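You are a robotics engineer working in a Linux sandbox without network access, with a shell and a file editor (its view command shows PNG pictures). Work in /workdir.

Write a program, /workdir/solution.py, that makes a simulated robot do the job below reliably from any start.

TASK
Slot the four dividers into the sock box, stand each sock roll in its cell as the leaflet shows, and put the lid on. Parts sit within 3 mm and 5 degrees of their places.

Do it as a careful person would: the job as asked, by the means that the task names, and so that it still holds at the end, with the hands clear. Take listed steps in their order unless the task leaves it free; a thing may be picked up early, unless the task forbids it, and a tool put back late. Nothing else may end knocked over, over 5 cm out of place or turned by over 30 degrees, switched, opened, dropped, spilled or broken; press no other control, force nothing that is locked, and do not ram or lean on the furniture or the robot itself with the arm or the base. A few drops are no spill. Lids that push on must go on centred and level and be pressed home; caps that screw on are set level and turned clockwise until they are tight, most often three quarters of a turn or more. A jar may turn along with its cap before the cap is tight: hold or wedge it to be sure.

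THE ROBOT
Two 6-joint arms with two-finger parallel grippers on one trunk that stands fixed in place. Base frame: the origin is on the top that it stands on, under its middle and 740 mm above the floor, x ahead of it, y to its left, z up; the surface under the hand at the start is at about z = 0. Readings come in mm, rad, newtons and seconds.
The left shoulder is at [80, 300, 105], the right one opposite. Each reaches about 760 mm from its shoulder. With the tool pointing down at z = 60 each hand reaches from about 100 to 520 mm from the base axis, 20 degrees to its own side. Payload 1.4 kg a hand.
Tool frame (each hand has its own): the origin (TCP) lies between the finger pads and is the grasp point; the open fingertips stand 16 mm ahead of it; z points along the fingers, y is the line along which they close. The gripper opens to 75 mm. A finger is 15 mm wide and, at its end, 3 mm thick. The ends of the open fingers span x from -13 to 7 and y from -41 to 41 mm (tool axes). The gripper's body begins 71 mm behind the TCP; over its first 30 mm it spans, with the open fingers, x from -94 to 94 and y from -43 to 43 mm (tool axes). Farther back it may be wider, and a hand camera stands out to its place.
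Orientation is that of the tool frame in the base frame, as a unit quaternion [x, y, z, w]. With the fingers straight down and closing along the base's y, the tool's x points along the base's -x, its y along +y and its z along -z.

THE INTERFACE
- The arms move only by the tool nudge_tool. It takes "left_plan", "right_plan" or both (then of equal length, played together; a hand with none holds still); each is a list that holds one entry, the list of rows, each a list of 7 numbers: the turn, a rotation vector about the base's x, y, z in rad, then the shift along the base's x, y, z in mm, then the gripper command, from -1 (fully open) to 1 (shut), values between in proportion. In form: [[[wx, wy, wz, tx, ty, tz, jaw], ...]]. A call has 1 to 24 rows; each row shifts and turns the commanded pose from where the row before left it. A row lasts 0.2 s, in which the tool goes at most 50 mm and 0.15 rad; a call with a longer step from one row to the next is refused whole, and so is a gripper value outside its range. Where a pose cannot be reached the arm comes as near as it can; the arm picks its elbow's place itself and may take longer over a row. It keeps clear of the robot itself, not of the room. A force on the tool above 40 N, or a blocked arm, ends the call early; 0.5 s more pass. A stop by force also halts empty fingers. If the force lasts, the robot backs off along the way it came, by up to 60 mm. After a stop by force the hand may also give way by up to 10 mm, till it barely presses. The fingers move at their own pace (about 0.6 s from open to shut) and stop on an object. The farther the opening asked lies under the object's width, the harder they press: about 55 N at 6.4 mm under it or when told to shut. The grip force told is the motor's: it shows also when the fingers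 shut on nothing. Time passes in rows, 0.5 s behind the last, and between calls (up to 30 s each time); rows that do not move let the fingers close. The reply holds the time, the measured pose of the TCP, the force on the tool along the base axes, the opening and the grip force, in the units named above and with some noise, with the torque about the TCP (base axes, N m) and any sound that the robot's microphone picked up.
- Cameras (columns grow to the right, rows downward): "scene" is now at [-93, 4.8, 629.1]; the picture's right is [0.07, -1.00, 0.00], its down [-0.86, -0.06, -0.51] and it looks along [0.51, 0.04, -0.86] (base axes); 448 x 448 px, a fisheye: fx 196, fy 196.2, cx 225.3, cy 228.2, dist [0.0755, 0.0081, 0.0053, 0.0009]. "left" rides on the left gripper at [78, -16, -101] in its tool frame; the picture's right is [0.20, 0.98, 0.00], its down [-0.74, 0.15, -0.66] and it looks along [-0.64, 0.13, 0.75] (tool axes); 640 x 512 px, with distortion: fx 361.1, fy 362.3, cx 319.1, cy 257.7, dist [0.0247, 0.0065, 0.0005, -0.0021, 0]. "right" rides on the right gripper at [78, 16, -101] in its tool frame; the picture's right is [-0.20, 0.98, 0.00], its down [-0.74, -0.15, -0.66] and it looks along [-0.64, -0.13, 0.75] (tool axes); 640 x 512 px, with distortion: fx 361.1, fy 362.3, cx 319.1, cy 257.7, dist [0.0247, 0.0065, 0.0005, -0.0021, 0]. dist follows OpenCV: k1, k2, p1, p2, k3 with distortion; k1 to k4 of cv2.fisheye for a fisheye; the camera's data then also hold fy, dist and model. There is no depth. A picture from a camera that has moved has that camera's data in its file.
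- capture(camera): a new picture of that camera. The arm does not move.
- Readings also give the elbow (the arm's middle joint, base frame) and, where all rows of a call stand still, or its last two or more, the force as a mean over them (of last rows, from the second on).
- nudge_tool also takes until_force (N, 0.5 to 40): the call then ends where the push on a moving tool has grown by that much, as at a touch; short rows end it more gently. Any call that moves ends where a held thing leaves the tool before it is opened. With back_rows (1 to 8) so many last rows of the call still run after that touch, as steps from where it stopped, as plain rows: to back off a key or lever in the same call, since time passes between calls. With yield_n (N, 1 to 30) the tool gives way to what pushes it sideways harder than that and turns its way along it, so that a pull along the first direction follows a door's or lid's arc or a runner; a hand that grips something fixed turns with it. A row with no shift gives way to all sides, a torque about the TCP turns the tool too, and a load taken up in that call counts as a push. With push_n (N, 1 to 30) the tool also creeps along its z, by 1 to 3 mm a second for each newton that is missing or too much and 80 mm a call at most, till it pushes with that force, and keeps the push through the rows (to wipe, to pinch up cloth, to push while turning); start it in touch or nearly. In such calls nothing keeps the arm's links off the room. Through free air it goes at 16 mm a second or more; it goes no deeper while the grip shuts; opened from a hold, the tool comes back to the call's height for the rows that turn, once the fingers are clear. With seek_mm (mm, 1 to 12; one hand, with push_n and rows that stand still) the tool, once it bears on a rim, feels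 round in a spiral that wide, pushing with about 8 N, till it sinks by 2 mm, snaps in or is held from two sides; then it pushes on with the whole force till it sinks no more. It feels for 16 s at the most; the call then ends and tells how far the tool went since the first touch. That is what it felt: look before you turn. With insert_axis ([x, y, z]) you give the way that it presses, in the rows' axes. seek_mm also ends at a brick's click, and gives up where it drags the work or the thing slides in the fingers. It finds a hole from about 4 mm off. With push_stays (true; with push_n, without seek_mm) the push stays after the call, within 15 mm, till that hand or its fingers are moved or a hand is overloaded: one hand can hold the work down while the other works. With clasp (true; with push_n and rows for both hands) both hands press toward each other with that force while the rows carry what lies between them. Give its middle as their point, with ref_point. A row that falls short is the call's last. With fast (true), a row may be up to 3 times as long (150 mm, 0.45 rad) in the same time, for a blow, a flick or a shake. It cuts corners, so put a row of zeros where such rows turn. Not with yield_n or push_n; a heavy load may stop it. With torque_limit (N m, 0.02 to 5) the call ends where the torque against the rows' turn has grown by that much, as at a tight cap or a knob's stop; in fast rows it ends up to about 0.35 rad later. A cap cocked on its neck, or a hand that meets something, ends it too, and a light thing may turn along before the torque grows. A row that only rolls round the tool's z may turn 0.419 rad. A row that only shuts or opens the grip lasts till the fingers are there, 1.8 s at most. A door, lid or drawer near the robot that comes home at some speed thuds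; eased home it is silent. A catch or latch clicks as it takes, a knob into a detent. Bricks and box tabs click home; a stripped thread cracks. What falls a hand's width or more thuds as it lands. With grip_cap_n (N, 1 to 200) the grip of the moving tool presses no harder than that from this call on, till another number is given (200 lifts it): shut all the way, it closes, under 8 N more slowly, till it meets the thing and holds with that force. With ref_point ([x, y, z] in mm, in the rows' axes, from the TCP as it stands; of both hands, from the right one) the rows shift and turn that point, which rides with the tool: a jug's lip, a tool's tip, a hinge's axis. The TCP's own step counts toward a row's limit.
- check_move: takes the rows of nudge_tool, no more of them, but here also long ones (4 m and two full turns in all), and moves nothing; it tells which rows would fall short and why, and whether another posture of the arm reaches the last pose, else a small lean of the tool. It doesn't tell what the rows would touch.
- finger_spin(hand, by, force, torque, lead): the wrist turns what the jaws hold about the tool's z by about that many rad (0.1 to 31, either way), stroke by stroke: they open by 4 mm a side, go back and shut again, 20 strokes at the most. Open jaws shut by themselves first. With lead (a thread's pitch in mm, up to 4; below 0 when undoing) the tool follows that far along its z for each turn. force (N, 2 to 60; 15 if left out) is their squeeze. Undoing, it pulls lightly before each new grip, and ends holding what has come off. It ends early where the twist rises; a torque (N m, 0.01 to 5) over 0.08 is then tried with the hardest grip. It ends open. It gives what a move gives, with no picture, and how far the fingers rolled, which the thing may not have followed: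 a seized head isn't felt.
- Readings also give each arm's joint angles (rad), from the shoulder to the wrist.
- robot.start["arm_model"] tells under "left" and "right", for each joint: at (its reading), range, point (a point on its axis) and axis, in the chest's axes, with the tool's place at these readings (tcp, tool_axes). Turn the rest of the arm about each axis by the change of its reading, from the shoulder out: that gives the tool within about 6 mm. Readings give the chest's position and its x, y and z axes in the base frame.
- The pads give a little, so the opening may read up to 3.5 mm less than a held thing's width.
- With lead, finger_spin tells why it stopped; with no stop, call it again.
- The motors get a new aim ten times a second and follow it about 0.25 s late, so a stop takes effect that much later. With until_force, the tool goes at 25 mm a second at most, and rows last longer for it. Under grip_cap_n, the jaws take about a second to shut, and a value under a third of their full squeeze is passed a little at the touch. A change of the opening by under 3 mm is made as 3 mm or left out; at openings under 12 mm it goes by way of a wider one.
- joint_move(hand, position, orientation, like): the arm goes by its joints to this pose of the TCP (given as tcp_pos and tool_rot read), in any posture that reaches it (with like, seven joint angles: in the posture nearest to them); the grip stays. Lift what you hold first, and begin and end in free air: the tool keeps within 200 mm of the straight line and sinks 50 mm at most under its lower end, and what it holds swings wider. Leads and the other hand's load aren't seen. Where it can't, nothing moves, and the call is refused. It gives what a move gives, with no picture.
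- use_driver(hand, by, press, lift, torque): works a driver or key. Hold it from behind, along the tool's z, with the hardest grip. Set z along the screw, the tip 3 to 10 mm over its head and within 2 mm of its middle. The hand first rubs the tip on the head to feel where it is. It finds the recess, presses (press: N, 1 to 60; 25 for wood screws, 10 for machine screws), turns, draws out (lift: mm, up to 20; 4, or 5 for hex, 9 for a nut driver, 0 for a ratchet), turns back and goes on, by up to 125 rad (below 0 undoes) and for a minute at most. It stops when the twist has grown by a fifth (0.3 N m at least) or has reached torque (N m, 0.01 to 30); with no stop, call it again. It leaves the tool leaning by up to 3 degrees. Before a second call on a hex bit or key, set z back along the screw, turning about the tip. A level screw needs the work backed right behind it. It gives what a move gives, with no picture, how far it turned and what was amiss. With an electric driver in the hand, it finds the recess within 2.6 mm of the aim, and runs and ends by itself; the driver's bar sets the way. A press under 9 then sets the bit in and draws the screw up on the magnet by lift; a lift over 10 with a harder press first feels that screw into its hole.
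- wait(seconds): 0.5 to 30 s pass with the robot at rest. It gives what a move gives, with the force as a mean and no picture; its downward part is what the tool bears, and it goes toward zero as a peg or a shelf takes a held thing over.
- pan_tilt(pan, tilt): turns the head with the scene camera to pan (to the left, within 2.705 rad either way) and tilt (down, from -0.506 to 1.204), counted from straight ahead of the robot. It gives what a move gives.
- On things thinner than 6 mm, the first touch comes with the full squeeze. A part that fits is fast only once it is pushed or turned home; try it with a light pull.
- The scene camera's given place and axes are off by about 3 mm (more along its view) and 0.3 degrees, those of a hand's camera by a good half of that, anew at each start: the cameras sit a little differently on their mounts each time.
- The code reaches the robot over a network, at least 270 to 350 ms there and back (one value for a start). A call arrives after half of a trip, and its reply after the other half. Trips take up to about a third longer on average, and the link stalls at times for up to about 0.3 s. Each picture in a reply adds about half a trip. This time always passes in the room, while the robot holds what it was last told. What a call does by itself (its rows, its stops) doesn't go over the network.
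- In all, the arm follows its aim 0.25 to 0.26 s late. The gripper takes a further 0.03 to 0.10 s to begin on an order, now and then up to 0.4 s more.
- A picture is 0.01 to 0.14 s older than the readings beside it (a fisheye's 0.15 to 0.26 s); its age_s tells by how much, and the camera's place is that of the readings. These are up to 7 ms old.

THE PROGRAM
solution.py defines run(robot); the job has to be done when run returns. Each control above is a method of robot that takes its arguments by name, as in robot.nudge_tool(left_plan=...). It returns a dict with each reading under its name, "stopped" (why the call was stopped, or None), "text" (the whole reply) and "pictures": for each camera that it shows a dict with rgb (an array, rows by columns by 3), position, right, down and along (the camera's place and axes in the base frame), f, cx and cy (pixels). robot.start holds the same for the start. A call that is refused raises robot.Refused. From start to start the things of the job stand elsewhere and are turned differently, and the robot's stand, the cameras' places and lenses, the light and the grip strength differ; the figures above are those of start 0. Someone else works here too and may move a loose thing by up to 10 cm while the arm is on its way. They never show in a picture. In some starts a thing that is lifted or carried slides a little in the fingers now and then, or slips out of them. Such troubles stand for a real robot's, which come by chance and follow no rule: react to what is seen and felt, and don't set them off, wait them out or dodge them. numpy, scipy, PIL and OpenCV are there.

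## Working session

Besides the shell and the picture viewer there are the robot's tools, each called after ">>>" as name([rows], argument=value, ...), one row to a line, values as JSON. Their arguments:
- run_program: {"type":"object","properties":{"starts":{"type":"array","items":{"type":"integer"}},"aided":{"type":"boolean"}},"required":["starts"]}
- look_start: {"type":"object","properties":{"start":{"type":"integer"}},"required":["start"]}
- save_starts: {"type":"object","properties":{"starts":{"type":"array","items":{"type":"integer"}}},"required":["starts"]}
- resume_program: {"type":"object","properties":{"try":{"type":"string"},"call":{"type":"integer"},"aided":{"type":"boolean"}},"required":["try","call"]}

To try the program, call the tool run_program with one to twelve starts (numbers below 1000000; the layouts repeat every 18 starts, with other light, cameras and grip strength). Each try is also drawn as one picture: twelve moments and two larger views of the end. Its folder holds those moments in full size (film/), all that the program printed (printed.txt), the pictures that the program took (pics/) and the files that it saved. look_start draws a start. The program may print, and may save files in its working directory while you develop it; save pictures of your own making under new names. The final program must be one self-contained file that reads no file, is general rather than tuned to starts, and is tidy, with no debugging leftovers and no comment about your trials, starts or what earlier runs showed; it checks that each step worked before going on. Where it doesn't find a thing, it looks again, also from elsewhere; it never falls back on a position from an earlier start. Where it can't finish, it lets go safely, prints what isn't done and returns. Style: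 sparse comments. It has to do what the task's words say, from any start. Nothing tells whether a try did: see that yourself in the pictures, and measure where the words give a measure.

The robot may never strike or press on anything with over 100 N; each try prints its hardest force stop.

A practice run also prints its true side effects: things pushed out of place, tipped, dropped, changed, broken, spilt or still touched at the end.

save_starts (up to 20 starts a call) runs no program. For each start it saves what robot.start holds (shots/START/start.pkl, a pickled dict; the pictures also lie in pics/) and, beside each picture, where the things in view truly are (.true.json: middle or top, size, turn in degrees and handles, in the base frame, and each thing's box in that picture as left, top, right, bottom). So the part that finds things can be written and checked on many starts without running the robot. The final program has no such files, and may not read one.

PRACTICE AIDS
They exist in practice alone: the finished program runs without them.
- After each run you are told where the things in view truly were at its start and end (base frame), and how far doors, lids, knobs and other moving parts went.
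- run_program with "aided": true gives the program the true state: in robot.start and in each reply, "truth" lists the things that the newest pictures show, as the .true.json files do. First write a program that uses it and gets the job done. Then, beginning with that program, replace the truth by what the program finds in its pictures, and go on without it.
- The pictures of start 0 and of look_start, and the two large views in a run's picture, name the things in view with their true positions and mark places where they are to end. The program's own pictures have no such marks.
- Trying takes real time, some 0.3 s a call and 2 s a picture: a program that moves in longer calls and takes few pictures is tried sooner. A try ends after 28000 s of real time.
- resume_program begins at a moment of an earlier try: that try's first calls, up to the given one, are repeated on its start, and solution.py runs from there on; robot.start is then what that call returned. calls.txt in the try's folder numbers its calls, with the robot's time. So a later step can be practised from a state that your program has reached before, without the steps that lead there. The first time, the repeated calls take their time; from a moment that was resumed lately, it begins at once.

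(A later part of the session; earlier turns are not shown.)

```bash
cd /workdir && wc -l src/*.py && cat src/a_geom.py src/b_arm.py
```

```text
  167 src/a_geom.py
  325 src/b_arm.py
  148 src/c_view.py
  253 src/d_find.py
   65 src/e_things.py
  541 src/f_job.py
   14 src/z_run.py
 1513 total
"""Assembles the sock organiser: dividers, sock rolls, lid. Lengths are in mm, angles in rad."""
from contextlib import suppress

import cv2
import numpy as np
from scipy.ndimage import map_coordinates, maximum_filter, uniform_filter1d
from scipy.optimize import linear_sum_assignment
from scipy.signal import fftconvolve
from scipy.spatial.transform import Rotation as Rot

DEG = np.pi / 180
X, Y, Z = np.eye(3)
DOWN = np.diag([-1.0, 1.0, -1.0])

# The product's measures. The box's x runs from its label to its back, a divider's x along it.
BOX, WALL, RIM, FLOOR = np.array([116.0, 137.0]), 7.0, 80.0, 6.0
PITCH = np.array([74.0, 88.0])
LENGTH, THICK, TALL, CHAMFER = {'long': 258.0, 'short': 216.0}, {'long': 4.0, 'short': 3.5}, 48.0, 3.0
ROLL_R, ROLL_H, SPIRAL = 24.0, 64.0, 8.4
LID_BAR, LID_TOP, LID_PLUG, KNOB_R, KNOB_TOP = 19.0, 11.0, 5.0, 14.0, 35.0
SHEET, SHEET_LEAN, PANEL = np.array([420.0, 297.0]), 28.5 * DEG, np.array([0, -151.3, 64.5])


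class Trouble(Exception):
    """A step did not work out."""


# ---------------------------------------------------------------- geometry

def unit(v):
    v = np.asarray(v, float)
    return v / (np.linalg.norm(v, axis=-1, keepdims=True) + 1e-12)


def rot(v):
    return Rot.from_rotvec(v).as_matrix()


def rotvec(R):
    return Rot.from_matrix(R).as_rotvec()


def frame(p=(0, 0, 0), R=None):
    T = np.eye(4)
    T[:3, 3] = p
    if R is not None:
        T[:3, :3] = R
    return T


def upright(p, yaw=0.0):
    return frame(p, rot(Z * yaw))


def yaw_of(T):
    return np.arctan2(T[1, 0], T[0, 0])


def wrap(a, period=2 * np.pi):
    return (a + period / 2) % period - period / 2


def inv(T):
    return frame(-T[:3, :3].T @ T[:3, 3], T[:3, :3].T)


def apply(T, P):
    return np.asarray(P, float) @ T[:3, :3].T + T[:3, 3]


def shifted(T, d):
    return frame(T[:3, 3] + d, T[:3, :3])


def twist(d):
    return frame(d[3:], rot(d[:3]))


def untwist(T):
    return np.r_[rotvec(T[:3, :3]), T[:3, 3]]


def adjoint(T):
    """Carries a twist from the frame T into the frame in which T is given."""
    A = np.kron(np.eye(2), T[:3, :3])
    A[3:, :3] = np.cross(T[:3, 3], T[:3, :3].T).T
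    return A


def spread(turn, shift):
    """Covariance of a twist, from deviations in degrees and mm."""
    return np.diag(np.r_[np.ones(3) * turn * DEG, np.ones(3) * shift] ** 2)


def tool_at(p, yaw, lean=0.0):
    """Fingers down with the camera looking along yaw; lean tips them that way."""
    return frame(p, rot(Z * yaw) @ rot(-Y * lean) @ DOWN)


def grid(*axes):
    return np.stack(np.meshgrid(*axes, indexing='ij'), -1).reshape(-1, len(axes)).astype(float)


def ring(radius, z, n=16):
    a = np.arange(n) * 2 * np.pi / n
    return np.c_[radius * np.cos(a), radius * np.sin(a), np.full(n, z)]


class Kinematics:
    JOINTS = [0, 1, 3, 4, 5, 6]

    def __init__(self, model, chest):
        self.home = np.array(model['at'])[self.JOINTS]
        self.low, self.high = np.array(model['range'])[self.JOINTS].T
        self.point = np.array(model['point'])[self.JOINTS] + chest
        self.axis = unit(np.array(model['axis'])[self.JOINTS])
        self.tool = frame(model['tcp'] + chest, Rot.from_matrix(np.array(model['tool_axes']).T).as_matrix())
        self.base = self.point[0] * [1, 1, 0]
        self.cross = np.array([np.cross(a, np.eye(3)).T for a in self.axis])

    def chain(self, q):
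        """Tool frames, joint points and joint axes for rows of joint angles."""
        d = np.atleast_2d(q) - self.home
        T = np.tile(np.eye(4), (len(d), 1, 1))
        points, axes = [], []
        for j, K in enumerate(self.cross):
            points.append(T[:, :3, :3] @ self.point[j] + T[:, :3, 3])
            axes.append(T[:, :3, :3] @ self.axis[j])
            step = np.tile(np.eye(4), (len(d), 1, 1))
            step[:, :3, :3] += np.sin(d[:, j, None, None]) * K + (1 - np.cos(d[:, j, None, None])) * (K @ K)
            step[:, :3, 3] = self.point[j] - step[:, :3, :3] @ self.point[j]
            T = T @ step
        return T @ self.tool, np.stack(points, 1), np.stack(axes, 1)

    def pose(self, q):
        return self.chain(q)[0][0]

    def jacobian(self, q):
        """Twist of the tool in its own frame for each joint."""
        T, P, A = (a[0] for a in self.chain(q))
        return np.c_[A @ T[:3, :3], np.cross(A, T[:3, 3] - P) @ T[:3, :3]].T

    def solve(self, goals):
        """Joint angles for each tool frame; NaN where there are none."""
        goals = np.asarray(goals).reshape(-1, 4, 4)
        wrist = goals[:, :3, :3] @ apply(inv(self.tool), self.point[5]) + goals[:, :3, 3] - self.base
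        ahead = self.tool[:3, 3] - self.base
        q = np.tile(self.home, (len(goals), 1))
        q[:, 0] += self.axis[0, 2] * (np.arctan2(wrist[:, 1], wrist[:, 0]) - np.arctan2(ahead[1], ahead[0]))
        T, _, A = self.chain(q)
        q[:, 5] += np.arctan2((np.cross(T[:, :3, 1], goals[:, :3, 1]) * A[:, 5]).sum(1), (T[:, :3, 1] * goals[:, :3, 1]).sum(1))
        for _ in range(25):
            T, P, A = self.chain(q)
            e = np.c_[rotvec(goals[:, :3, :3] @ T[:, :3, :3].transpose(0, 2, 1)), (goals - T)[:, :3, 3] / 200]
            if np.abs(e).max() < 2e-5:
                break
            J = np.concatenate([A, np.cross(A, T[:, None, :3, 3] - P) / 200], 2)
            dq = np.linalg.solve(J @ J.transpose(0, 2, 1) + 1e-3 * np.eye(6), J @ e[..., None])[..., 0]
            q += dq * np.minimum(1, 0.4 / (np.abs(dq).max(1, keepdims=True) + 1e-9))
        q[:, 5] = wrap(q[:, 5])
        q[np.abs(e).max(1) > 1e-3] = np.nan
        return q

    def margin(self, q):
        """Least angle to a joint's end or to the stretched elbow."""
        m = np.minimum(q - self.low - [0, 0, 0.3, 0, 0, 0], self.high - q).min(-1)
        return np.where(np.isnan(m), -9.0, m)


# ---------------------------------------------------------------- arms

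LINK = 45.0


class Solid:
    """A block about the frame T, widened by a radius."""

    def __init__(self, T, half, radius=0.0):
        self.T, self.back, self.half, self.radius = T, inv(T), np.array(half, float), radius

    def hull(self):
        P = grid(*[[-1, 0, 1]] * 3) * self.half
        return apply(self.T, (P[:, None] + ring(self.radius, 0, 8)).reshape(-1, 3))

    def gap(self, P):
        d = np.abs(apply(self.back, P)) - self.half
        a, b, c = np.moveaxis(d, -1, 0)
        flat = np.hypot(np.maximum(a, 0), np.maximum(b, 0)) + np.minimum(np.maximum(a, b), 0) - self.radius
        return np.hypot(np.maximum(flat, 0), np.maximum(c, 0)) + np.minimum(np.maximum(flat, c), 0)


def block(T, half, height, radius=0.0):
    return Solid(T @ frame(Z * height / 2), [*half, height / 2], radius)


def post(p, radius, height):
    return block(frame([p[0], p[1], 0]), [0, 0], height, radius)


MAST = [Solid(frame([-83, 0, 305], rot(-Y * 0.32)), [17, 15, 270]), block(frame(), [36, 36], 70), post([0, 0], 52, 40)]
KEEP_OFF = [Solid(solid.T, solid.half + Z * margin, solid.radius + margin) for solid, margin in zip(MAST, (15, 6, 5))]


def link_points(P):
    """Points along the links, from the wrist to the shoulder."""
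    return np.stack([P[:, 5], P[:, 4]] + [P[:, j] + s * (P[:, j - 1] - P[:, j]) for j in (3, 2) for s in np.arange(5) / 5] + [P[:, 1]], 1)


def hand_hulls(width):
    """Convex parts of the hand that its camera sees, in the tool frame."""
    tip = [[9, 0, 17], [9, 3, 17], [-5, 0, 17], [-5, 3, 17]]
    knee = [[9, 0, -13], [9, 8, -13], [-26, 0, -10], [-26, 8, -13]]
    root = [[10, 28, -52], [10, 28, -72], [10, 0, -72], [-62, 0, -62], [-62, 28, -62]]
    parts = [(np.array(P) + [0, width / 2, 0]) * [1, s, 1] for s in (1, -1) for P in (tip + knee, knee + root)]
    return parts + [grid([-60, 10], np.array([-38, 28]) + width / 2, [-63, -75]), grid([-90, 8], [-46, 46], [-70, -85])]


def hand_balls(width, side):
    """Rows of x, y, z and radius that fill the hand, in the tool frame."""
    finger = np.array([[6.5, 1.5, 14.5, 1.5], [-2.5, 1.5, 14.5, 1.5], [5.5, 2.5, 2, 2.5], [-11, 2.5, 2, 2.5], [4, 3.8, -12, 3.8],
                       [-9, 3.8, -12, 3.8], [-22, 3.8, -12, 3.8], [1, 7, -26, 7], [-15, 7, -26, 7], [-30, 7, -28, 7],
                       [-2, 12, -45, 12], [-22, 12, -45, 12], [-42, 12, -48, 12], [-4, 14, -62, 14], [-48, 14, -62, 14]])
    finger[:, 1] += width / 2
    body = np.r_[np.c_[grid([-78, -52, -26, 0], [-30, 0, 30], [-86]), np.full(12, 17)], np.c_[grid([-90], [-40, 40], [-76, -96]), np.full(4, 6)]]
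    return np.r_[finger, finger * [1, -1, 1, 1], body, [[78, -16 * side, -101, 22], [45, -10 * side, -112, 16]]]


class Arm:
    # How far off may be: the joints' zeros, the tool's frame, the arm's foot, and each joint by its play.
    ERRORS = np.r_[np.array([0.5, 0.2, 0.5, 2, 2, 2, 0.3, 0.3, 0.3]) * DEG, 2, 2, 2, np.array([0.3, 1, 0.1]) * DEG, 7, 7, 2,
                   np.array([0.13, 0.13, 0.08, 0.16, 0.2, 0.1]) * DEG]
    SAG = 0.0019 * DEG  # of the shoulder, for each mm that the wrist stands out

    def __init__(self, robot, name, chest):
        self.robot, self.name, self.side = robot, name, 1 if name == 'left' else -1
        self.kin = Kinematics(robot.start['arm_model'][name], chest)
        self.read(robot.start)
        self.aim, self.sent, self.opening, self.adrift, self.calibrated = self.q, self.kin.pose(self.q), 75.0, False, False
        self.held, self.hold = None, None  # the thing in the fingers, and its frame in the tool's
        self.lag = np.array([[-2, -2, -4, -6, -7, -9], [2, 4, 2, 8, 7, 9]]) / 1000
        self.mount = inv(self.told) @ View(robot.start['pictures'][name]).T
        self.bias, self.doubt, self.seen_at = np.zeros(24), np.diag(self.ERRORS ** 2), self.q
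        self.raised = self.kin.solve([tool_at(self.kin.base + [r, 0, z], 0, lean * DEG) for r, z, lean in
                                      ((270, 195, 15), (350, 215, 28), (200, 190, 10), (300, 260, 40), (430, 230, 40))])

    def read(self, reply):
        """Takes the readings; the tool's pose is told more finely than the joints."""
        name = self.name
        q = np.array(reply[name + '_joint angles'])[Kinematics.JOINTS]
        self.told = frame(reply[name + '_tcp_pos'], Rot.from_quat(reply[name + '_tool_rot']).as_matrix())
        weight = np.array([1000, 1000, 1000, 8, 8, 8])
        J = self.kin.jacobian(q) * weight[:, None]
        self.q = q + np.linalg.solve(J.T @ J + 800 ** 2 * np.eye(6), J.T @ (weight * untwist(inv(self.kin.pose(q)) @ self.told)))
        self.reply, self.width, self.force = reply, reply[name + '_width'], np.array(reply[name + '_wrist_force'])

    def offset(self, q):
        wrist = self.kin.chain(np.nan_to_num(q))[1][:, 5] - self.kin.base
        return self.bias[:6] + self.bias[18:] + np.outer(self.SAG * np.hypot(wrist[:, 0], wrist[:, 1]), np.eye(6)[1])

    def foot(self):
        return frame(self.kin.base) @ twist(self.bias[12:18]) @ frame(-self.kin.base)

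    def chain(self, q):
        """True tool frames and joint points, as far as the camera has shown them."""
        T, P, _ = self.kin.chain(q + self.offset(q))
        return self.foot() @ T @ twist(self.bias[6:12]), apply(self.foot(), P)

    def pose(self, q=None):
        return self.chain(self.q if q is None else q)[0][0]

    def solve(self, goals):
        q = self.kin.solve(inv(self.foot()) @ np.asarray(goals) @ inv(twist(self.bias[6:12])))
        return q - self.offset(q - self.offset(q))

    def effect(self):
        """Twist of the camera for each error."""
        J = self.kin.jacobian(self.q)
        return adjoint(inv(self.mount)) @ np.c_[J, np.eye(6), adjoint(inv(self.pose()) @ frame(self.kin.base)), J]

    def camera(self):
        """The camera's frame and its covariance; the joints' play is known only near where it was last seen."""
        keep = np.r_[np.ones(18), np.full(6, np.exp(-np.linalg.norm(self.q - self.seen_at) / 0.5 - 0.05))]
        self.bias, self.seen_at = self.bias * keep, self.q
        self.doubt = self.doubt * np.outer(keep, keep) + np.diag((1 - keep ** 2) * self.ERRORS ** 2)
        return self.pose() @ self.mount, self.effect() @ self.doubt @ self.effect().T

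    def learn(self, error, C):
        """Takes in by what twist the camera was seen to be off."""
        H = self.effect()
        gain = self.doubt @ H.T @ np.linalg.inv(H @ self.doubt @ H.T + C)
        self.bias = self.bias + gain @ error
        self.doubt = self.doubt - gain @ H @ self.doubt

    def forget(self, T, C):
        """Allows for the frame T, which the arm goes by, to be off by the covariance C."""
        A = adjoint(shifted(T, -self.kin.base))
        self.doubt[12:18, 12:18] += A @ C @ A.T
        self.calibrated = False

    def centre(self, y):
        """Moves the tool's frame sideways to where the pads were seen to meet."""
        self.bias[10] += y
        self.mount, self.hold = shifted(self.mount, -Y * y), shifted(self.hold, -Y * y)

    def gaps(self, q, solids, width=None):
        """For rows of joint angles: the least gap of arm and load to itself or the solids, and the height of hand and load."""
        T, P = self.chain(np.nan_to_num(q))
        balls = hand_balls(self.opening if width is None else width, self.side)
        if self.held:
            balls = np.r_[balls, np.c_[apply(self.hold, self.held.balls[:, :3]), self.held.balls[:, 3]]]
        hand = np.einsum('nij,kj->nki', T[:, :3, :3], balls[:, :3]) + T[:, None, :3, 3]
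        links = link_points(P)
        points, radii = np.concatenate([hand, links], 1), np.r_[balls[:, 3], np.full(links.shape[1], LINK)]
        own = np.linalg.norm(hand[:, :, None] - links[:, None, -5:], axis=3).min(2) - LINK
        gap = np.minimum(links[..., 2].min(1) - LINK, (np.minimum(own, post(self.kin.base, 55, 130).gap(hand)) - balls[:, 3]).min(1))
        for solid in solids:
            gap = np.minimum(gap, (solid.gap(points) - radii).min(1))
        return np.c_[gap, (hand[..., 2] - balls[:, 3]).min(1)]

    def body(self):
        """The arm as solids."""
        T, P = self.chain(self.q)
        links = [Solid(frame(p), [0, 0, LINK], LINK) for p in link_points(P)[0]]
        return links + [Solid(T[0] @ frame([0, 0, -55]), [100, 60, 75]), post(self.kin.base, 55, 130),
                        block(frame(self.kin.base - Y * 50 * self.side), [42, 58], 45)]

    def send(self, aims):
        """Plays a row for each of the aimed joint angles. The robot rounds rows, so what is cut off goes into the next."""
        rows = []
        for T in self.kin.chain(aims)[0]:
            turn, shift = rotvec(T[:3, :3] @ self.sent[:3, :3].T).round(4), (T - self.sent)[:3, 3].round(1)
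            self.sent = frame(self.sent[:3, 3] + shift, rot(turn) @ self.sent[:3, :3])
            rows.append([*turn.tolist(), *shift.tolist(), float(1 - self.opening / 37.5)])
        self.aim = aims[-1]
        for i in range(0, len(rows), 24):
            self.read(self.robot.nudge_tool(**{self.name + '_plan': [rows[i:i + 24]]}))
            if self.reply['stopped'] or 'out of reach' in self.reply['text']:
                self.aim, self.sent, self.adrift = self.q, self.kin.pose(self.q), True
                raise Trouble(f"{self.name} arm stopped: {self.reply['stopped'] or 'out of reach'}")
            if self.dropped():
                raise Trouble(f'the {self.held} has left the fingers')

    def dropped(self):
        return self.held and self.width < self.held.width / 2 - 0.5

    def steps(self, a, b, pace):
        """Joint angles from a to b, so close that the tool goes about pace mm from one to the next."""
        T = self.kin.chain(np.linspace(a, b, 9))[0]
        way = np.linalg.norm(np.diff(T[:, :3, 3], axis=0), axis=1).max()
        turn = np.linalg.norm(rotvec(T[1:, :3, :3] @ T[:-1, :3, :3].transpose(0, 2, 1)), axis=1).max()
        return np.linspace(a, b, 1 + max(1, int(np.ceil(8 * max(way, 310 * turn) / pace))))[1:]

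    def follow(self, path, pace=40.0, learn=0.2):
        """Follows joint angles, aiming past each by what friction holds the joint back."""
        aims, at, way = [self.aim], self.q, np.zeros(6)
        for q in path:
            go = np.abs(q - at) > 0.0007
            way = np.where(go, np.sign(q - at), way)
            aims += list(self.steps(aims[-1], np.where(go, q - np.where(way > 0, *self.lag), aims[-1]), pace))
            at = np.where(go, q, at)
        ease = [aims[-1] + (aims[-2] - aims[-1]) * s for s in (0.4, 0.1, 0, 0)]
        self.send(aims[1:-1] + ease)
        miss = np.clip(self.q - self.aim - np.where(way > 0, *self.lag), -0.006, 0.006) * (way != 0)
        self.lag += learn * miss * np.array([np.where(way > 0, 1, 0.3), np.where(way > 0, 0.3, 1)])

    def glide(self, goal, pace=15.0, learn=0.2):
        """Goes straight to a pose."""
        T = self.pose()
        d = untwist(inv(T) @ goal)
        n = int(max(np.linalg.norm(d[3:]), 310 * np.linalg.norm(d[:3])) / pace * 1.1) + 1
        path = self.solve([T @ twist(d * (k + 1) / n) for k in range(n)])
        if self.kin.margin(path).min() < -0.01:
            raise Trouble(f'{self.name} arm cannot reach')
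        self.follow(path, min(2 * pace + 6, 42), learn)

    def sink(self, goal, heights, give, learn=0.0):
        """Goes down to a pose by steps, till something holds it back by more than give; returns the height that is left."""
        left = heights[0]
        for height in heights:
            height = max(height, left - give - 1.5)
            self.glide(shifted(goal, Z * height), 3, learn)
            left = (self.pose() - goal)[2, 3]
            if left > height + give:
                break
        return left

    def settle(self, goal, point=(0, 0, 0), near=0.7, turn=0.006, tries=5):
        """Creeps to a pose; the big joints make up, at the point, for steps that are too fine for the wrist."""
        for _ in range(tries):
            e = untwist(inv(self.pose()) @ goal)
            off = e[3:] + np.cross(e[:3], point)
            if np.linalg.norm(off) < near and np.linalg.norm(e[:3]) < turn:
                break
            J = self.kin.jacobian(self.q)
            dq = np.linalg.solve(J, e)
            dq[3:] *= np.abs(dq[3:]) > 0.6 * turn
            J = J[3:] + np.cross(J[:3].T, point).T
            dq[:3] = np.linalg.solve(J[:, :3], off - J[:, 3:] @ dq[3:])
            self.follow([self.q + np.clip(dq, -0.1, 0.1)], 8, 0.4)

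    def way_up(self, T, height, back=0.0):
        """Joint angles that rise from a pose; they tip the tool and draw it in no more than the reach asks for."""
        radial = (T[:3, 3] - self.kin.base) * [1, 1, 0]
        out, behind, draw = unit(radial), unit(np.cross(Z, T[:3, 1])), np.clip(0.75 * (np.linalg.norm(radial) - 250), -75, 150)
        for tip in sorted(np.arange(-21, 31, 3) * DEG, key=abs):
            q = self.solve([frame(T[:3, 3] + Z * height * s + (behind * back - out * tip * draw) * s ** 2,
                                  rot(np.cross(out, Z) * tip * s ** 2) @ T[:3, :3]) for s in np.linspace(0, 1, 7)])
            if self.kin.margin(q).min() > 0.02:
                return q
        raise Trouble(f'{self.name} arm cannot reach')

    def rise(self, height=95.0):
        """Goes up till hand and load are that high."""
        missing = height - self.gaps([self.q], [])[0, 1]
        if missing > 3:
            self.follow(self.way_up(self.pose(), missing)[1:], 20)

    def travel(self, goal, solids):
        """Goes to joint angles above the rolls, by way of raised poses or a random search where the straight way is blocked."""
        start, known = self.q, {}
        ends = self.gaps([start, goal], solids) - 2

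        def free(a, b, gain=45):
            if (key := (a.tobytes(), b.tobytes(), gain)) not in known:
                q = self.steps(a, b, 10)
                need = np.minimum(*(end + np.outer(np.linalg.norm(q - at, axis=1), [gain, 45]) for end, at in zip(ends, (start, goal))))
                known[key] = (self.gaps(q, solids) >= np.minimum(need, [15, 15 + ROLL_H])).all()
            return known[key]

        def vias(raised, *ends):
            return [np.r_[a[0], raised[1:5], b[5]] for a, b in ends]

        middle, ways = (start + goal) / 2, [[]]
        for q in self.raised:
            ways += [vias(q, (a, a)) for a in (middle, start, goal)]
            ways += [vias(q, (start, start), (goal, goal)), vias(q, (start, start), (start, goal), (goal, goal)),
                     vias(q, (start, start), (goal, start), (goal, goal)), vias(q, (start, start), (start, 0 * q), (goal, 0 * q), (goal, goal))]
            ways += [vias(q, (start, start)) + vias(p, (goal, goal)) for p in self.raised]
        ways = sorted(([start, *way, goal] for way in ways), key=lambda way: np.linalg.norm(np.diff(way, axis=0), axis=1).sum())
        way = next((way[1:] for way in ways if all(free(a, b) for a, b in zip(way, way[1:]))), None)
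        self.follow(way or self.search(start, goal, lambda a, b: free(a, b, 8)))
        if self.adrift:
            with suppress(self.robot.Refused):
                self.read(self.robot.joint_move(hand=self.name, position=self.sent[:3, 3].tolist(), like=self.reply[self.name + '_joint angles'],
                                                orientation=Rot.from_matrix(self.sent[:3, :3]).as_quat().tolist()))
                self.adrift = False

    def search(self, start, goal, free):
        """A way between joint angles: trees of free steps grow from both ends till they meet."""
        def nearest(tree, q):
            return min(tree, key=lambda way: np.linalg.norm(way[-1] - q))

        trees, rng = ([[start]], [[goal]]), np.random.default_rng(0)
        for k in range(3000):
            target = np.clip(rng.normal((start + goal) / 2, np.abs(start - goal) / 2 + 0.4), self.kin.low + [0.1, 0.1, 0.4, 0.1, 0.1, 0.1], self.kin.high - 0.1)
            way = nearest(trees[k % 2], target)
            q = way[-1] + unit(target - way[-1]) * min(0.35, np.linalg.norm(target - way[-1]))
            if self.pose(q)[2, 2] < -0.6 and free(way[-1], q):
                trees[k % 2].append(way + [q])
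                other = nearest(trees[1 - k % 2], q)
                if free(q, other[-1]):
                    way, short = (way + [q] + other[::-1])[::-1 if k % 2 else 1], []
                    while len(way) > 1:
                        way = way[next((i for i in range(len(way) - 1, 1, -1) if free(way[0], way[i])), 1):]
                        short.append(way[0])
                    return short
        raise Trouble(f'no free way for the {self.name} arm')

    def grip(self, opening):
        """The fingers shake the arm toward its aim, so the aim is first brought to where it stands."""
        self.send([self.q - self.lag.mean(0)] * 2)
        self.opening = opening
        self.send([self.aim] * 3)

    def look(self, picture, table):
        view = View(picture, table)
        view.T, view.C = self.camera()
        for P in hand_hulls(self.width):
            view.hide(apply(inv(self.mount), P), 6)
        return view

    def fix(self, view, model, T):
        """Corrects the arm's pose and the view's by a thing that stands at T."""
        A = adjoint(inv(view.T) @ T)
        back = np.linalg.inv(A)
        fit = Fit(view, model, T, back @ view.C @ back.T + spread(0.15, 0.7), 50 if view.C[2, 2] > DEG ** 2 / 4 else 25)
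        if fit.hits >= 25 and fit.share > 0.55 and fit.strain < 45:
            C = np.linalg.inv(fit.H + np.linalg.inv(spread(30, 300)))
            self.learn(-A @ C @ fit.pull, A @ (C + spread(0.05, 0.2)) @ A.T)
            view.T, view.C = self.pose() @ self.mount, self.effect() @ self.doubt @ self.effect().T
            fit.good = True
        return fit
```

```bash
cd /workdir && cat src/c_view.py src/d_find.py
```

```text
# ---------------------------------------------------------------- pictures

class View:
    """A picture with its lens; T is the camera's frame."""

    def __init__(self, picture, table=100.0):
        self.rgb = cv2.GaussianBlur(np.asarray(picture['rgb'], np.float32), (0, 0), 0.6) + 4
        self.size = np.array(self.rgb.shape[1::-1])
        self.f, self.c = np.array([picture['f'], picture.get('fy', picture['f'])]), np.array([picture['cx'], picture['cy']])
        self.k = np.r_[picture.get('dist', []), np.zeros(5)]
        self.fisheye = picture.get('model') == 'fisheye'
        self.T = frame(picture['position'], Rot.from_matrix(np.array([picture[a] for a in ('right', 'down', 'along')]).T).as_matrix())
        self.free = np.ones(self.rgb.shape[:2], np.uint8)
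        self.balance(table)

    def balance(self, table):
        """Measures colours against the table's: tone holds the logs of brightness, red to green and blue to green."""
        r, g, b = np.moveaxis(self.rgb / np.float32(table), -1, 0)
        self.light = (r + g + 0.5 * b) / 2.5
        self.channels = np.stack([r - b, self.light, 4 * r - 5.8 * g + 1.8 * b], -1)
        self.tone = np.log(np.stack([np.cbrt(r * g * b), r / g, b / g], -1))
        warm = self.tone[..., 1] - self.tone[..., 2]
        self.wood = np.clip((warm - 0.25) / 0.25, 0, 1) * (self.tone[..., 1] < 0.75 * warm) * (self.tone[..., 1] > 0.1)

    def pixels(self, P):
        """Pixels of points in the camera's frame."""
        x, y, z = np.moveaxis(P, -1, 0)
        k = self.k
        if self.fisheye:
            r = np.hypot(x, y) + 1e-9
            t = np.minimum(np.arctan2(r, z), 1.5)
            s = t * np.polyval([*k[3::-1], 1], t * t) / r
            return np.stack([x * s, y * s], -1) * self.f + self.c
        z = np.maximum(z, 0.3 * np.hypot(x, y) + 1e-6)
        x, y = x / z, y / z
        r2 = x * x + y * y
        s = np.polyval([k[4], k[1], k[0], 1], np.minimum(r2, 2))
        return np.stack([x * s + 2 * k[2] * x * y + k[3] * (r2 + 2 * x * x), y * s + 2 * k[3] * x * y + k[2] * (r2 + 2 * y * y)], -1) * self.f + self.c

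    def project(self, P):
        return self.pixels(apply(inv(self.T), P))

    def at(self, image, uv):
        flat = uv.reshape(-1, uv.shape[-2], 2).astype(np.float32)
        return cv2.remap(image, flat, None, cv2.INTER_LINEAR).reshape(uv.shape[:-1] + image.shape[2:])

    def sample(self, image, P):
        """An image's values at points of the room, and whether these are in sight."""
        uv = self.project(P)
        return self.at(image, uv), self.at(self.free, uv) > 0

    def hide(self, P, pad=3):
        """Marks the outline of points in the camera's frame as covered."""
        if not self.fisheye:
            a, b = P[P[:, 2] > 5, None], P[P[:, 2] <= 5]
            P = np.r_[a[:, 0], (a + (b - a) * (a[..., 2:] - 5) / (a[..., 2:] - b[:, 2:])).reshape(-1, 3)]
            if not len(P):
                return
            area, P = cv2.intersectConvexConvex(cv2.convexHull(np.float32(P[:, :2] / P[:, 2:])), np.float32([[-1, -1], [1, -1], [1, 1], [-1, 1]]))
            if area <= 0:
                return
            P = np.c_[P[:, 0], np.ones(len(P))]
        hull = cv2.convexHull(self.pixels(P).round().astype(np.int32))
        cv2.fillConvexPoly(self.free, hull, 0)
        cv2.polylines(self.free, [hull], True, 0, 2 * pad + 1)

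    def cover(self, solids, pad=1):
        for solid in solids:
            self.hide(apply(inv(self.T), solid.hull()), pad)


WARM, LIGHT, RED, ANY = range(4)  # oak is the warmest thing in sight, walnut the reddest


def edge(a, b, side, channel, step=5.0, weight=1.0):
    """Rows of point, tangent, the side on which the channel is higher, that channel and a weight."""
    a, b = np.asarray(a, float), np.asarray(b, float)
    n = max(1, round(np.linalg.norm(b - a) / step))
    return np.c_[a + np.outer((np.arange(n) + 0.5) / n, b - a), np.tile([*unit(b - a), *side, channel, weight], (n, 1))]


def sides(half):
    """Outward normal, tangent, distance and half length of a rectangle's sides."""
    return [(s * u, t, a, b) for u, t, (a, b) in ((X, Y, half), (Y, X, half[::-1])) for s in (1, -1)]


def profiles(view, E, T, reach):
    """Contrast across each edge point in sight, and how its pixel moves across the edge with a twist of T."""
    P = apply(T, E[:, :3])
    uv = view.pixels(P)
    keep = (P[:, 2] > 20) & (uv > 3).all(1) & (uv < view.size - 4).all(1)
    E, P, uv = E[keep], P[keep], uv[keep]
    if not len(E):
        return E, uv, np.zeros((0, 2 * reach + 1)), np.zeros(0, bool), np.zeros((0, 6))
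    t = unit(view.pixels(P + E[:, 3:6] @ T[:3, :3].T) - uv)
    n = t @ [[0, 1], [-1, 0]]
    n *= np.where(((view.pixels(P + E[:, 6:9] @ T[:3, :3].T) - uv) * n).sum(1) < 0, -1, 1)[:, None]
    across = uv[:, None] + np.arange(-reach - 1, reach + 2)[:, None] * n[:, None]
    value = sum(view.at(view.channels, across + s * t[:, None]) for s in (-2, 0, 2)) / 3
    g = (value[:, 2:] - value[:, :-2]) / (uniform_filter1d(value[..., 1], 9, axis=1)[:, 1:-1, None] + 0.1)
    g = np.choose(E[:, 9:10].astype(int), [*np.moveaxis(g, 2, 0), np.linalg.norm(g[..., :2], axis=2)])
    free = view.at(view.free, across[:, 1:-1]) > 0
    J = np.stack([((view.pixels(apply(T @ twist(d), E[:, :3])) - uv) * n).sum(1) / d.sum() for d in np.diag([1e-4] * 3 + [0.02] * 3)], 1)
    return E, uv, g * free, free.all(1), J


class Fit:
    """Fits a model's edges, from the frame T with the covariance C; model(eye) lists the edges seen from eye."""

    def __init__(self, view, model, T, C, search=50):
        self.T, self.C, self.hits, self.share, self.strain, self.good = T, C, 0, 0.0, 0.0, False
        start, prior, d = inv(view.T) @ T, np.linalg.inv(C), np.zeros(6)

        def look(reach):
            T = start @ twist(d)
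            return profiles(view, model(inv(T)[:3, 3]), T, reach)

        if search:
            E, _, g, _, J = look(search)
            if len(E) < 8:
                return
            rng, S, strength = np.random.default_rng(0), 1.5 * C, np.tanh(np.maximum(g, 0) / 0.1).astype(np.float32)
            for blur in np.geomspace(max(search / 8, 1.5), 1, 8):
                soft = cv2.GaussianBlur(strength, (0, 1), blur) * np.sqrt(blur) * E[:, 10:11]
                D = rng.multivariate_normal(d, S, 1200, method='cholesky')
                k = np.clip((D @ J.T).round().astype(int) + search, 0, 2 * search)
                best = D[np.argsort(0.5 * ((D @ prior) * D).sum(1) - soft[np.arange(len(E)), k].sum(1))[:60]]
                d, S = best[:20].mean(0), 1.3 * np.cov(best.T) + 1e-4 * C
        for reach in (2, 2, 2) if view.fisheye else (6, 4, 3, 3, 2):
            E, uv, g, free, J = look(reach + 1)
            if free.sum() < 8:
                return
            k = 1 + np.argmax(g[:, 1:-1] * np.exp(-0.25 * np.linspace(-1, 1, 2 * reach + 1) ** 2), 1)
            a, b, c = (g[np.arange(len(g)), k + i] for i in (-1, 0, 1))
            good = free & (b > 0.025) & (b >= np.maximum(a, c))
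            off = k - reach - 1 + np.clip(0.5 * (a - c) / np.minimum(a - 2 * b + c, -1e-6), -0.5, 0.5)
            step = np.zeros(6)
            for _ in range(6):
                w = good * E[:, 10] * np.minimum(b / 0.1, 1) ** 2 / (1 + ((off - J @ step) / (0.3 * reach)) ** 2) ** 2 / 0.8 ** 2
                H = J.T @ (J * w[:, None])
                step = np.linalg.solve(H + prior, J.T @ (w * off) - prior @ d)
            d = untwist(twist(d) @ twist(step))
        self.edges, self.uv, self.free, self.hit = E, uv, free, good & (np.abs(off - J @ step) < 1)
        self.T, self.C, self.d, self.H = T @ twist(d), np.linalg.inv(H + prior), d, H
        self.pull = (H + prior) @ d
        self.hits, self.share, self.strain = self.hit.sum(), self.hit.sum() / free.sum(), d @ prior @ d


# ---------------------------------------------------------------- finding things

# Tones of the socks, as View.tone measures them.
SOCKS = {'black': (-0.8, 0.02, 0.02), 'grey': (-0.02, 0.01, 0.0), 'white': (0.45, 0.03, -0.04),
         'blue': (-0.31, -0.28, 0.43), 'green': (-0.41, -0.4, -0.34), 'teal': (-0.27, -0.62, 0.01),
         'red': (-0.41, 0.79, -0.04), 'yellow': (0.0, 0.17, -0.87), 'pink': (0.22, 0.38, 0.11)}
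MAP_X, MAP_Y = np.arange(-240, 960, 4.0), np.arange(-640, 1000, 4.0)
MAP = grid(MAP_X, MAP_Y).reshape(len(MAP_X), len(MAP_Y), 2)


def level(P, z):
    return np.concatenate([P[..., :2], np.full(P.shape[:-1] + (1,), z)], -1)


def outline(half, z, step=12.0):
    return np.concatenate([edge(u * a - t * b + z * Z, u * a + t * b + z * Z, u, 0, step)[:, :3] for u, t, a, b in sides(half)])


def match(view, image, inside, outside, yaws=(0.0,), hidden=0.5):
    """For each yaw, a map of the table: the image's mean at a shape's inside points less that at its outside points."""
    points = np.r_[inside, outside]
    weights = np.r_[np.full(len(inside), 1 / len(inside)), np.full(len(outside), -1 / len(outside))]
    half = int(np.linalg.norm(points[:, :2], axis=1).max() / 4) + 1
    score = np.zeros((len(yaws), *MAP.shape[:2]), np.float32)
    for z in np.unique(points[:, 2]):
        value, free = view.sample(image, level(MAP, z))
        plane, on = np.float32((value - hidden) * free), points[:, 2] == z
        for k, yaw in enumerate(yaws):
            kernel = np.zeros((2 * half + 1,) * 2, np.float32)
            np.add.at(kernel, tuple(((points[on] @ rot(Z * yaw).T)[:, :2] / 4).round().astype(int).T + half), weights[on])
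            score[k] += cv2.filter2D(plane, -1, kernel, borderType=cv2.BORDER_CONSTANT)
    return score


def best_match(score, yaws):
    k, i, j = np.unravel_index(score.argmax(), score.shape)
    return upright([*MAP[i, j], 0], yaws[k]), score.max()


def flat(turn, shift, rise=0.5):
    """Covariance for a thing that stands on the table."""
    return np.diag(np.array([0.1 * DEG, 0.1 * DEG, turn * DEG, shift, shift, rise]) ** 2)


def levelled(T, z=0.0):
    return upright([T[0, 3], T[1, 3], z], yaw_of(T))


def box_outline(eye):
    return np.concatenate([edge(u * a - t * (b - 5) + Z * z, u * a + t * (b - 5) + Z * z, -u, WARM, 8)
                           for u, t, a, b in sides(BOX) for z in [RIM if eye @ u < a else 0]])


def find_box(view):
    yaws = np.arange(-90, 90, 4) * DEG
    T, score = best_match(match(view, view.wood, np.r_[outline(BOX - 7, 0), outline(BOX - 7, RIM), outline(BOX / 2, RIM)],
                                np.r_[outline(BOX + 45, 0), outline(BOX + 25, RIM)], yaws), yaws)
    fit = Fit(view, box_outline, T, flat(3, 8), 8)
    if score > 0.4 and fit.share > 0.5:
        T = levelled(fit.T)
        return T if T[:3, 0] @ T[:3, 3] > 0 else T @ upright([0, 0, 0], np.pi)


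def frame_edges(half, bar, z):
    """Both borders of a wooden frame's lit top."""
    return np.concatenate([edge(u * (a - d) - t * (b - d - 3) + Z * z, u * (a - d) + t * (b - d - 3) + Z * z, u * s, LIGHT)
                           for u, t, a, b in sides(half) for d, s in ((0, -1), (bar, 1))])


def lid_edges(eye):
    """The lid's frame has its origin under the plug."""
    return frame_edges(BOX, LID_BAR, LID_TOP)


def find_lid(view):
    yaws = np.arange(-90, 90, 3) * DEG
    T, score = best_match(match(view, view.wood, outline(BOX - LID_BAR / 2, LID_TOP),
                                np.r_[outline(BOX - 35, LID_TOP), outline(BOX + 14, LID_TOP)], yaws), yaws)
    fit = Fit(view, lid_edges, T, flat(2, 5), 4)
    if score > 0.35 and fit.share > 0.4:
        return levelled(fit.T)


def sheet_edges(eye):
    """The leaflet's frame has its origin at the middle of its lower edge, z up the sheet and y to its left."""
    w, h = SHEET[0] / 2, SHEET[1]
    return np.r_[edge(-Y * w, Y * w, Z, LIGHT), edge(Z * h - Y * w, Z * h + Y * w, -Z, LIGHT),
                 edge(Y * w, Y * w + Z * h, -Y, LIGHT), edge(-Y * w, Z * h - Y * w, Y, LIGHT)]


def find_sheet(view, box):
    lean = frame(R=rot(Y * SHEET_LEAN))
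    inside = apply(lean, np.r_[grid([0], np.arange(-200, 201, 20), [9]), grid([0], [-203, 203], [40, 80, 120])])
    outside = np.r_[grid([-12], np.arange(-200, 201, 20), [0]), apply(lean, grid([0], [-222, 222], [9, 40, 80, 120]))]
    yaws = yaw_of(box) + np.arange(-40, 41, 2) * DEG
    score = match(view, np.clip((view.light - 1.1) / 0.4, 0, 1) * (view.wood < 0.5), inside, outside, yaws)
    T, score = best_match(score * (apply(inv(box), level(MAP, 0))[..., 0] > BOX[0]), yaws)
    C = adjoint(inv(lean)) @ flat(1.5, 5) @ adjoint(inv(lean)).T + np.diag([0, 2 * DEG, 0, 0, 0, 0]) ** 2
    fit = Fit(view, sheet_edges, T @ lean, C, 6)
    if score > 0.4:
        return fit.T


def box_edges(eye):
    E = []
    for u, t, a, b in sides(BOX):
        E.append(edge(u * a - t * (b - 3) + Z * RIM, u * a + t * (b - 3) + Z * RIM, -u, WARM if eye @ u < a else LIGHT))
        E.append(edge(u * (a - WALL) - t * (b - 10) + Z * RIM, u * (a - WALL) + t * (b - 10) + Z * RIM, u, LIGHT))
    return np.concatenate(E)


def spirals(view, T, reach):
    """Centres, scores and tones of the socks' spirals in the plane of T, the best first."""
    x, y = np.mgrid[-19:20, -19:20]
    r, angle = np.hypot(x, y), np.arctan2(y, x)
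    window = np.clip((18 - r) / 3, 0, 1) * np.clip(r / 3, 0, 1)
    window /= window.sum()
    wave = np.exp(1j * (r * 2 * np.pi / SPIRAL - angle))
    sectors = window * np.maximum(np.cos(angle - np.arange(8)[:, None, None] * np.pi / 4), 0) ** 2 * 4
    axis = np.arange(-reach - 19, reach + 20)
    tone, free = view.sample(view.tone, apply(T, grid(axis, axis, [0])).reshape(len(axis), len(axis), 3))
    detail = np.clip(tone[..., 0] - cv2.GaussianBlur(tone[..., 0], (0, 0), 2.5), -0.15, 0.15) * free
    power, seen = (fftconvolve(a, window, 'valid') for a in (detail ** 2, free * 1.0))
    answer = fftconvolve(detail, (window * wave)[::-1, ::-1], 'valid')
    score = np.abs(answer) / np.sqrt(power + 0.015 ** 2) * (seen > 0.8)
    found = []
    for i, j in np.argwhere((score == maximum_filter(score, 35)) & (score > 0.3)):
        if min(i, j) > 0 and max(i, j) < 2 * reach:
            patch = np.s_[i:i + 39, j:j + 39]
            fine = [0.5 * (a - c) / (a - 2 * b + c) for a, b, c in (score[i - 1:i + 2, j], score[i, j - 1:j + 2])]
            match = (sectors * detail[patch] * (wave * np.conj(answer[i, j])).real).sum((1, 2)) / abs(answer[i, j])
            even = np.sort(match / np.sqrt((sectors * detail[patch] ** 2).sum((1, 2)) + 0.015 ** 2))[:4].mean()
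            if even > 0.2:
                found.append((apply(T, np.r_[np.array([i, j]) - reach + fine, 0]), even, np.median(tone[patch][(r < 17) & free[patch]], 0)))
    return sorted(found, key=lambda f: -f[1])


def tone_gap(tone, name):
    """How far a tone lies from a sock's, in standard deviations."""
    want = np.array(SOCKS[name])
    return np.linalg.norm((tone - want) / np.r_[0.2, np.full(2, 0.04 + 0.1 * np.linalg.norm(want[1:]))], axis=-1)


def table_top(view, limit, known):
    """A map of the table: the hull of its grey within a limiting map, and of what is known to stand on it."""
    tone, free = view.sample(view.tone, level(MAP, 0))
    grey = np.uint8((np.abs(tone) < [0.3, 0.05, 0.05]).all(-1) & free & limit)
    _, label, stats, _ = cv2.connectedComponentsWithStats(cv2.erode(grey, np.ones((7, 7))))
    hull = cv2.convexHull(cv2.findNonZero(np.uint8((label == 1 + stats[1:, 4].argmax()) | known)))
    return cv2.erode(cv2.fillConvexPoly(np.zeros_like(grey), hull, 1), np.ones((5, 5))) > 0


def roll_hints(view):
    """A map of how likely the scene picture makes a roll. Grey shows by its shaded foot, white by its top."""
    shade, maps = view.tone[..., 0], []
    plain = (np.abs(view.tone[..., 1:]) < 0.09).all(-1)
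    bare = plain & (np.abs(shade + 0.12) < 0.33)
    for name, tone in SOCKS.items():
        if name == 'grey':
            around = cv2.medianBlur(np.uint8(np.clip(128 + 100 * shade, 0, 255)), 31) / 100 - 1.28
            like = np.clip(cv2.GaussianBlur(np.abs(shade - around), (0, 0), 1.5) / 0.15, 0, 1) * plain * (np.abs(shade + 0.2) < 0.45)
        else:
            lit = view.tone + np.clip(tone[0] - shade, 0, 0.1 if name == 'white' else 0.7)[..., None] * X
            like = np.clip(3.5 - tone_gap(lit, name), 0, 1) * ~bare
        heights = {'grey': (-8, 12), 'white': (52, 64)}.get(name, (4, 32, 60))
        inside, outside = np.concatenate([ring(r, z, 8) for r in (8, 17) for z in heights]), np.r_[ring(42, heights[0]), ring(42, heights[-1])]
        maps.append(match(view, np.float32(np.maximum(like, 0.15 * ~bare)), inside, outside, hidden=0.2)[0])
    return np.max(maps, 0)


def rack_hints(view):
    """A map of how much wood stands about each place."""
    return match(view, view.wood, np.concatenate([ring(r, TALL / 2, r // 3) for r in (30, 60, 90, 120)]), ring(220, 0, 40), hidden=0)[0]


def divider_edges(kind, held=False):
    """The divider's frame has its origin at the middle of its lower edge."""
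    x, y, c, channel = LENGTH[kind] / 2, THICK[kind] / 2, CHAMFER, ANY if held else WARM if kind == 'long' else RED
    corners = np.array([[x - c, 0, TALL], [c - x, 0, TALL], [-x, 0, TALL - c], [-x, 0, c], [c - x, 0, 0], [x - c, 0, 0], [x, 0, c], [x, 0, TALL - c]])
    ahead = np.roll(corners, -1, 0)
    normals = unit(np.cross(Y, ahead - corners))

    def model(eye):
        E, seen = [], ((eye - corners) * normals).sum(1) > 0
        for k, (a, b, n) in enumerate(zip(corners, ahead, normals)):
            if held or n[2] > -0.5:
                for t in (Y, -Y):
                    if seen[k] != (eye @ t > y):
                        E.append(edge(a + t * y, b + t * y, -n - t, channel, 3))
                    elif seen[k] and n[2] > 0.9:
                        E.append(edge(a + t * y, b + t * y, -t, LIGHT, 3))
            if seen[k] != seen[k - 1]:
                E.append(edge(a - Y / 2, a + Y / 2, -n - normals[k - 1], channel, weight=4))
            elif seen[k] and abs(a[0]) == x:
                E.append(edge(a - Y / 2, a + Y / 2, Z, LIGHT, weight=3))
        return np.concatenate(E)
    return model


def find_dividers(views, T, clear):
    """Kinds and frames of the dividers that stand about the frame T, roughly along its x, where clear(points) holds."""
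    along, across, slopes = np.arange(-260, 261, 2.0), np.arange(-220, 221.0), np.arange(-0.5, 0.5, 0.008)
    ridges, tones = [], []
    for z in TALL + np.array([0, 4, 8]):
        P = apply(T, grid(along, across, [z])).reshape(len(along), len(across), 3)
        total = count = tone = 0
        for view in views:
            value, free = view.sample(view.channels, P)
            value = cv2.GaussianBlur(value, (0, 0), 0.7, sigmaY=1.5)
            beside = np.maximum(np.roll(value, 4, 1), np.roll(value, -4, 1))
            ridge = (value - beside)[..., [WARM, RED]].max(-1) / (value[..., LIGHT] + 0.2)
            free = cv2.erode(np.uint8(free), np.ones((3, 9)))
            total += free * (np.clip(ridge / 0.12, 0, 1) * (value[..., WARM] > 0.2 * value[..., LIGHT]) * clear(P) - 0.35)
            count, tone = count + free, tone + value * free[..., None]
        ridges.append(np.float32(total / np.maximum(count, 1)))
        tones.append(tone)
    found = []
    while len(found) < 6:
        best = (0,)
        for k, ridge in enumerate(ridges):
            for slope in slopes:
                straight = cv2.warpAffine(ridge, np.array([[1, 2 * slope, along[0] * slope], [0, 1, 0]]), ridge.shape[::-1], flags=17)
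                sums = np.cumsum(straight, 0)
                sums = sums[110:] - sums[:-110]
                i, j = np.unravel_index(sums.argmax(), sums.shape)
                best = max(best, (sums[i, j], k, slope, i, j))
        if best[0] < 20:
            break
        _, k, slope, i, j = best
        line = np.arange(len(along)), np.clip(j + along * slope, 0, len(across) - 1).round().astype(int)
        tone = (tones[k][line] * np.maximum(ridges[k][line], 0)[:, None])[i:i + 110].sum(0)
        kind = 'short' if tone[RED] > tone[WARM] else 'long'
        n = round(LENGTH[kind] / 2 / np.hypot(1, slope))
        sums = np.convolve(ridges[k][line], np.ones(n), 'same')
        x = np.average(along, weights=np.exp(sums - sums.max()))
        found.append((kind, T @ upright([x, across[j] + x * slope, 4 * k], np.arctan(slope))))
        for ridge in ridges:
            ridge[(np.abs(across - across[j] - along[:, None] * slope) < 16) & (np.abs(along - x) < n + 30)[:, None]] = -0.35
    return found


def read_panel(view, sheet):
    """The leaflet's view from above: names of the rolls by cell, back row first and from the left."""
    fit = Fit(view, sheet_edges, sheet, spread(2, 8), 40)
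    discs = PANEL + grid([0], [0], [24.5, 0, -24.5])[:, None] + grid([0], [29.3, 0, -29.3], [0])
    tone, free = view.sample(view.tone, apply(fit.T, discs.reshape(9, 1, 3) + ring(5.5, 0)[:, ::-1]))
    tone = np.median(tone, 1) - [np.median(tone[..., 0]) + 0.15, 0.05, -0.08]
    cost = np.array([tone_gap(tone / 0.65, name) for name in SOCKS]).T
    cells, names = linear_sum_assignment(cost ** 2)
    if fit.share > 0.5 and free.all() and cost[cells, names].max() < 5:
        return [list(SOCKS)[k] for k in names]
```

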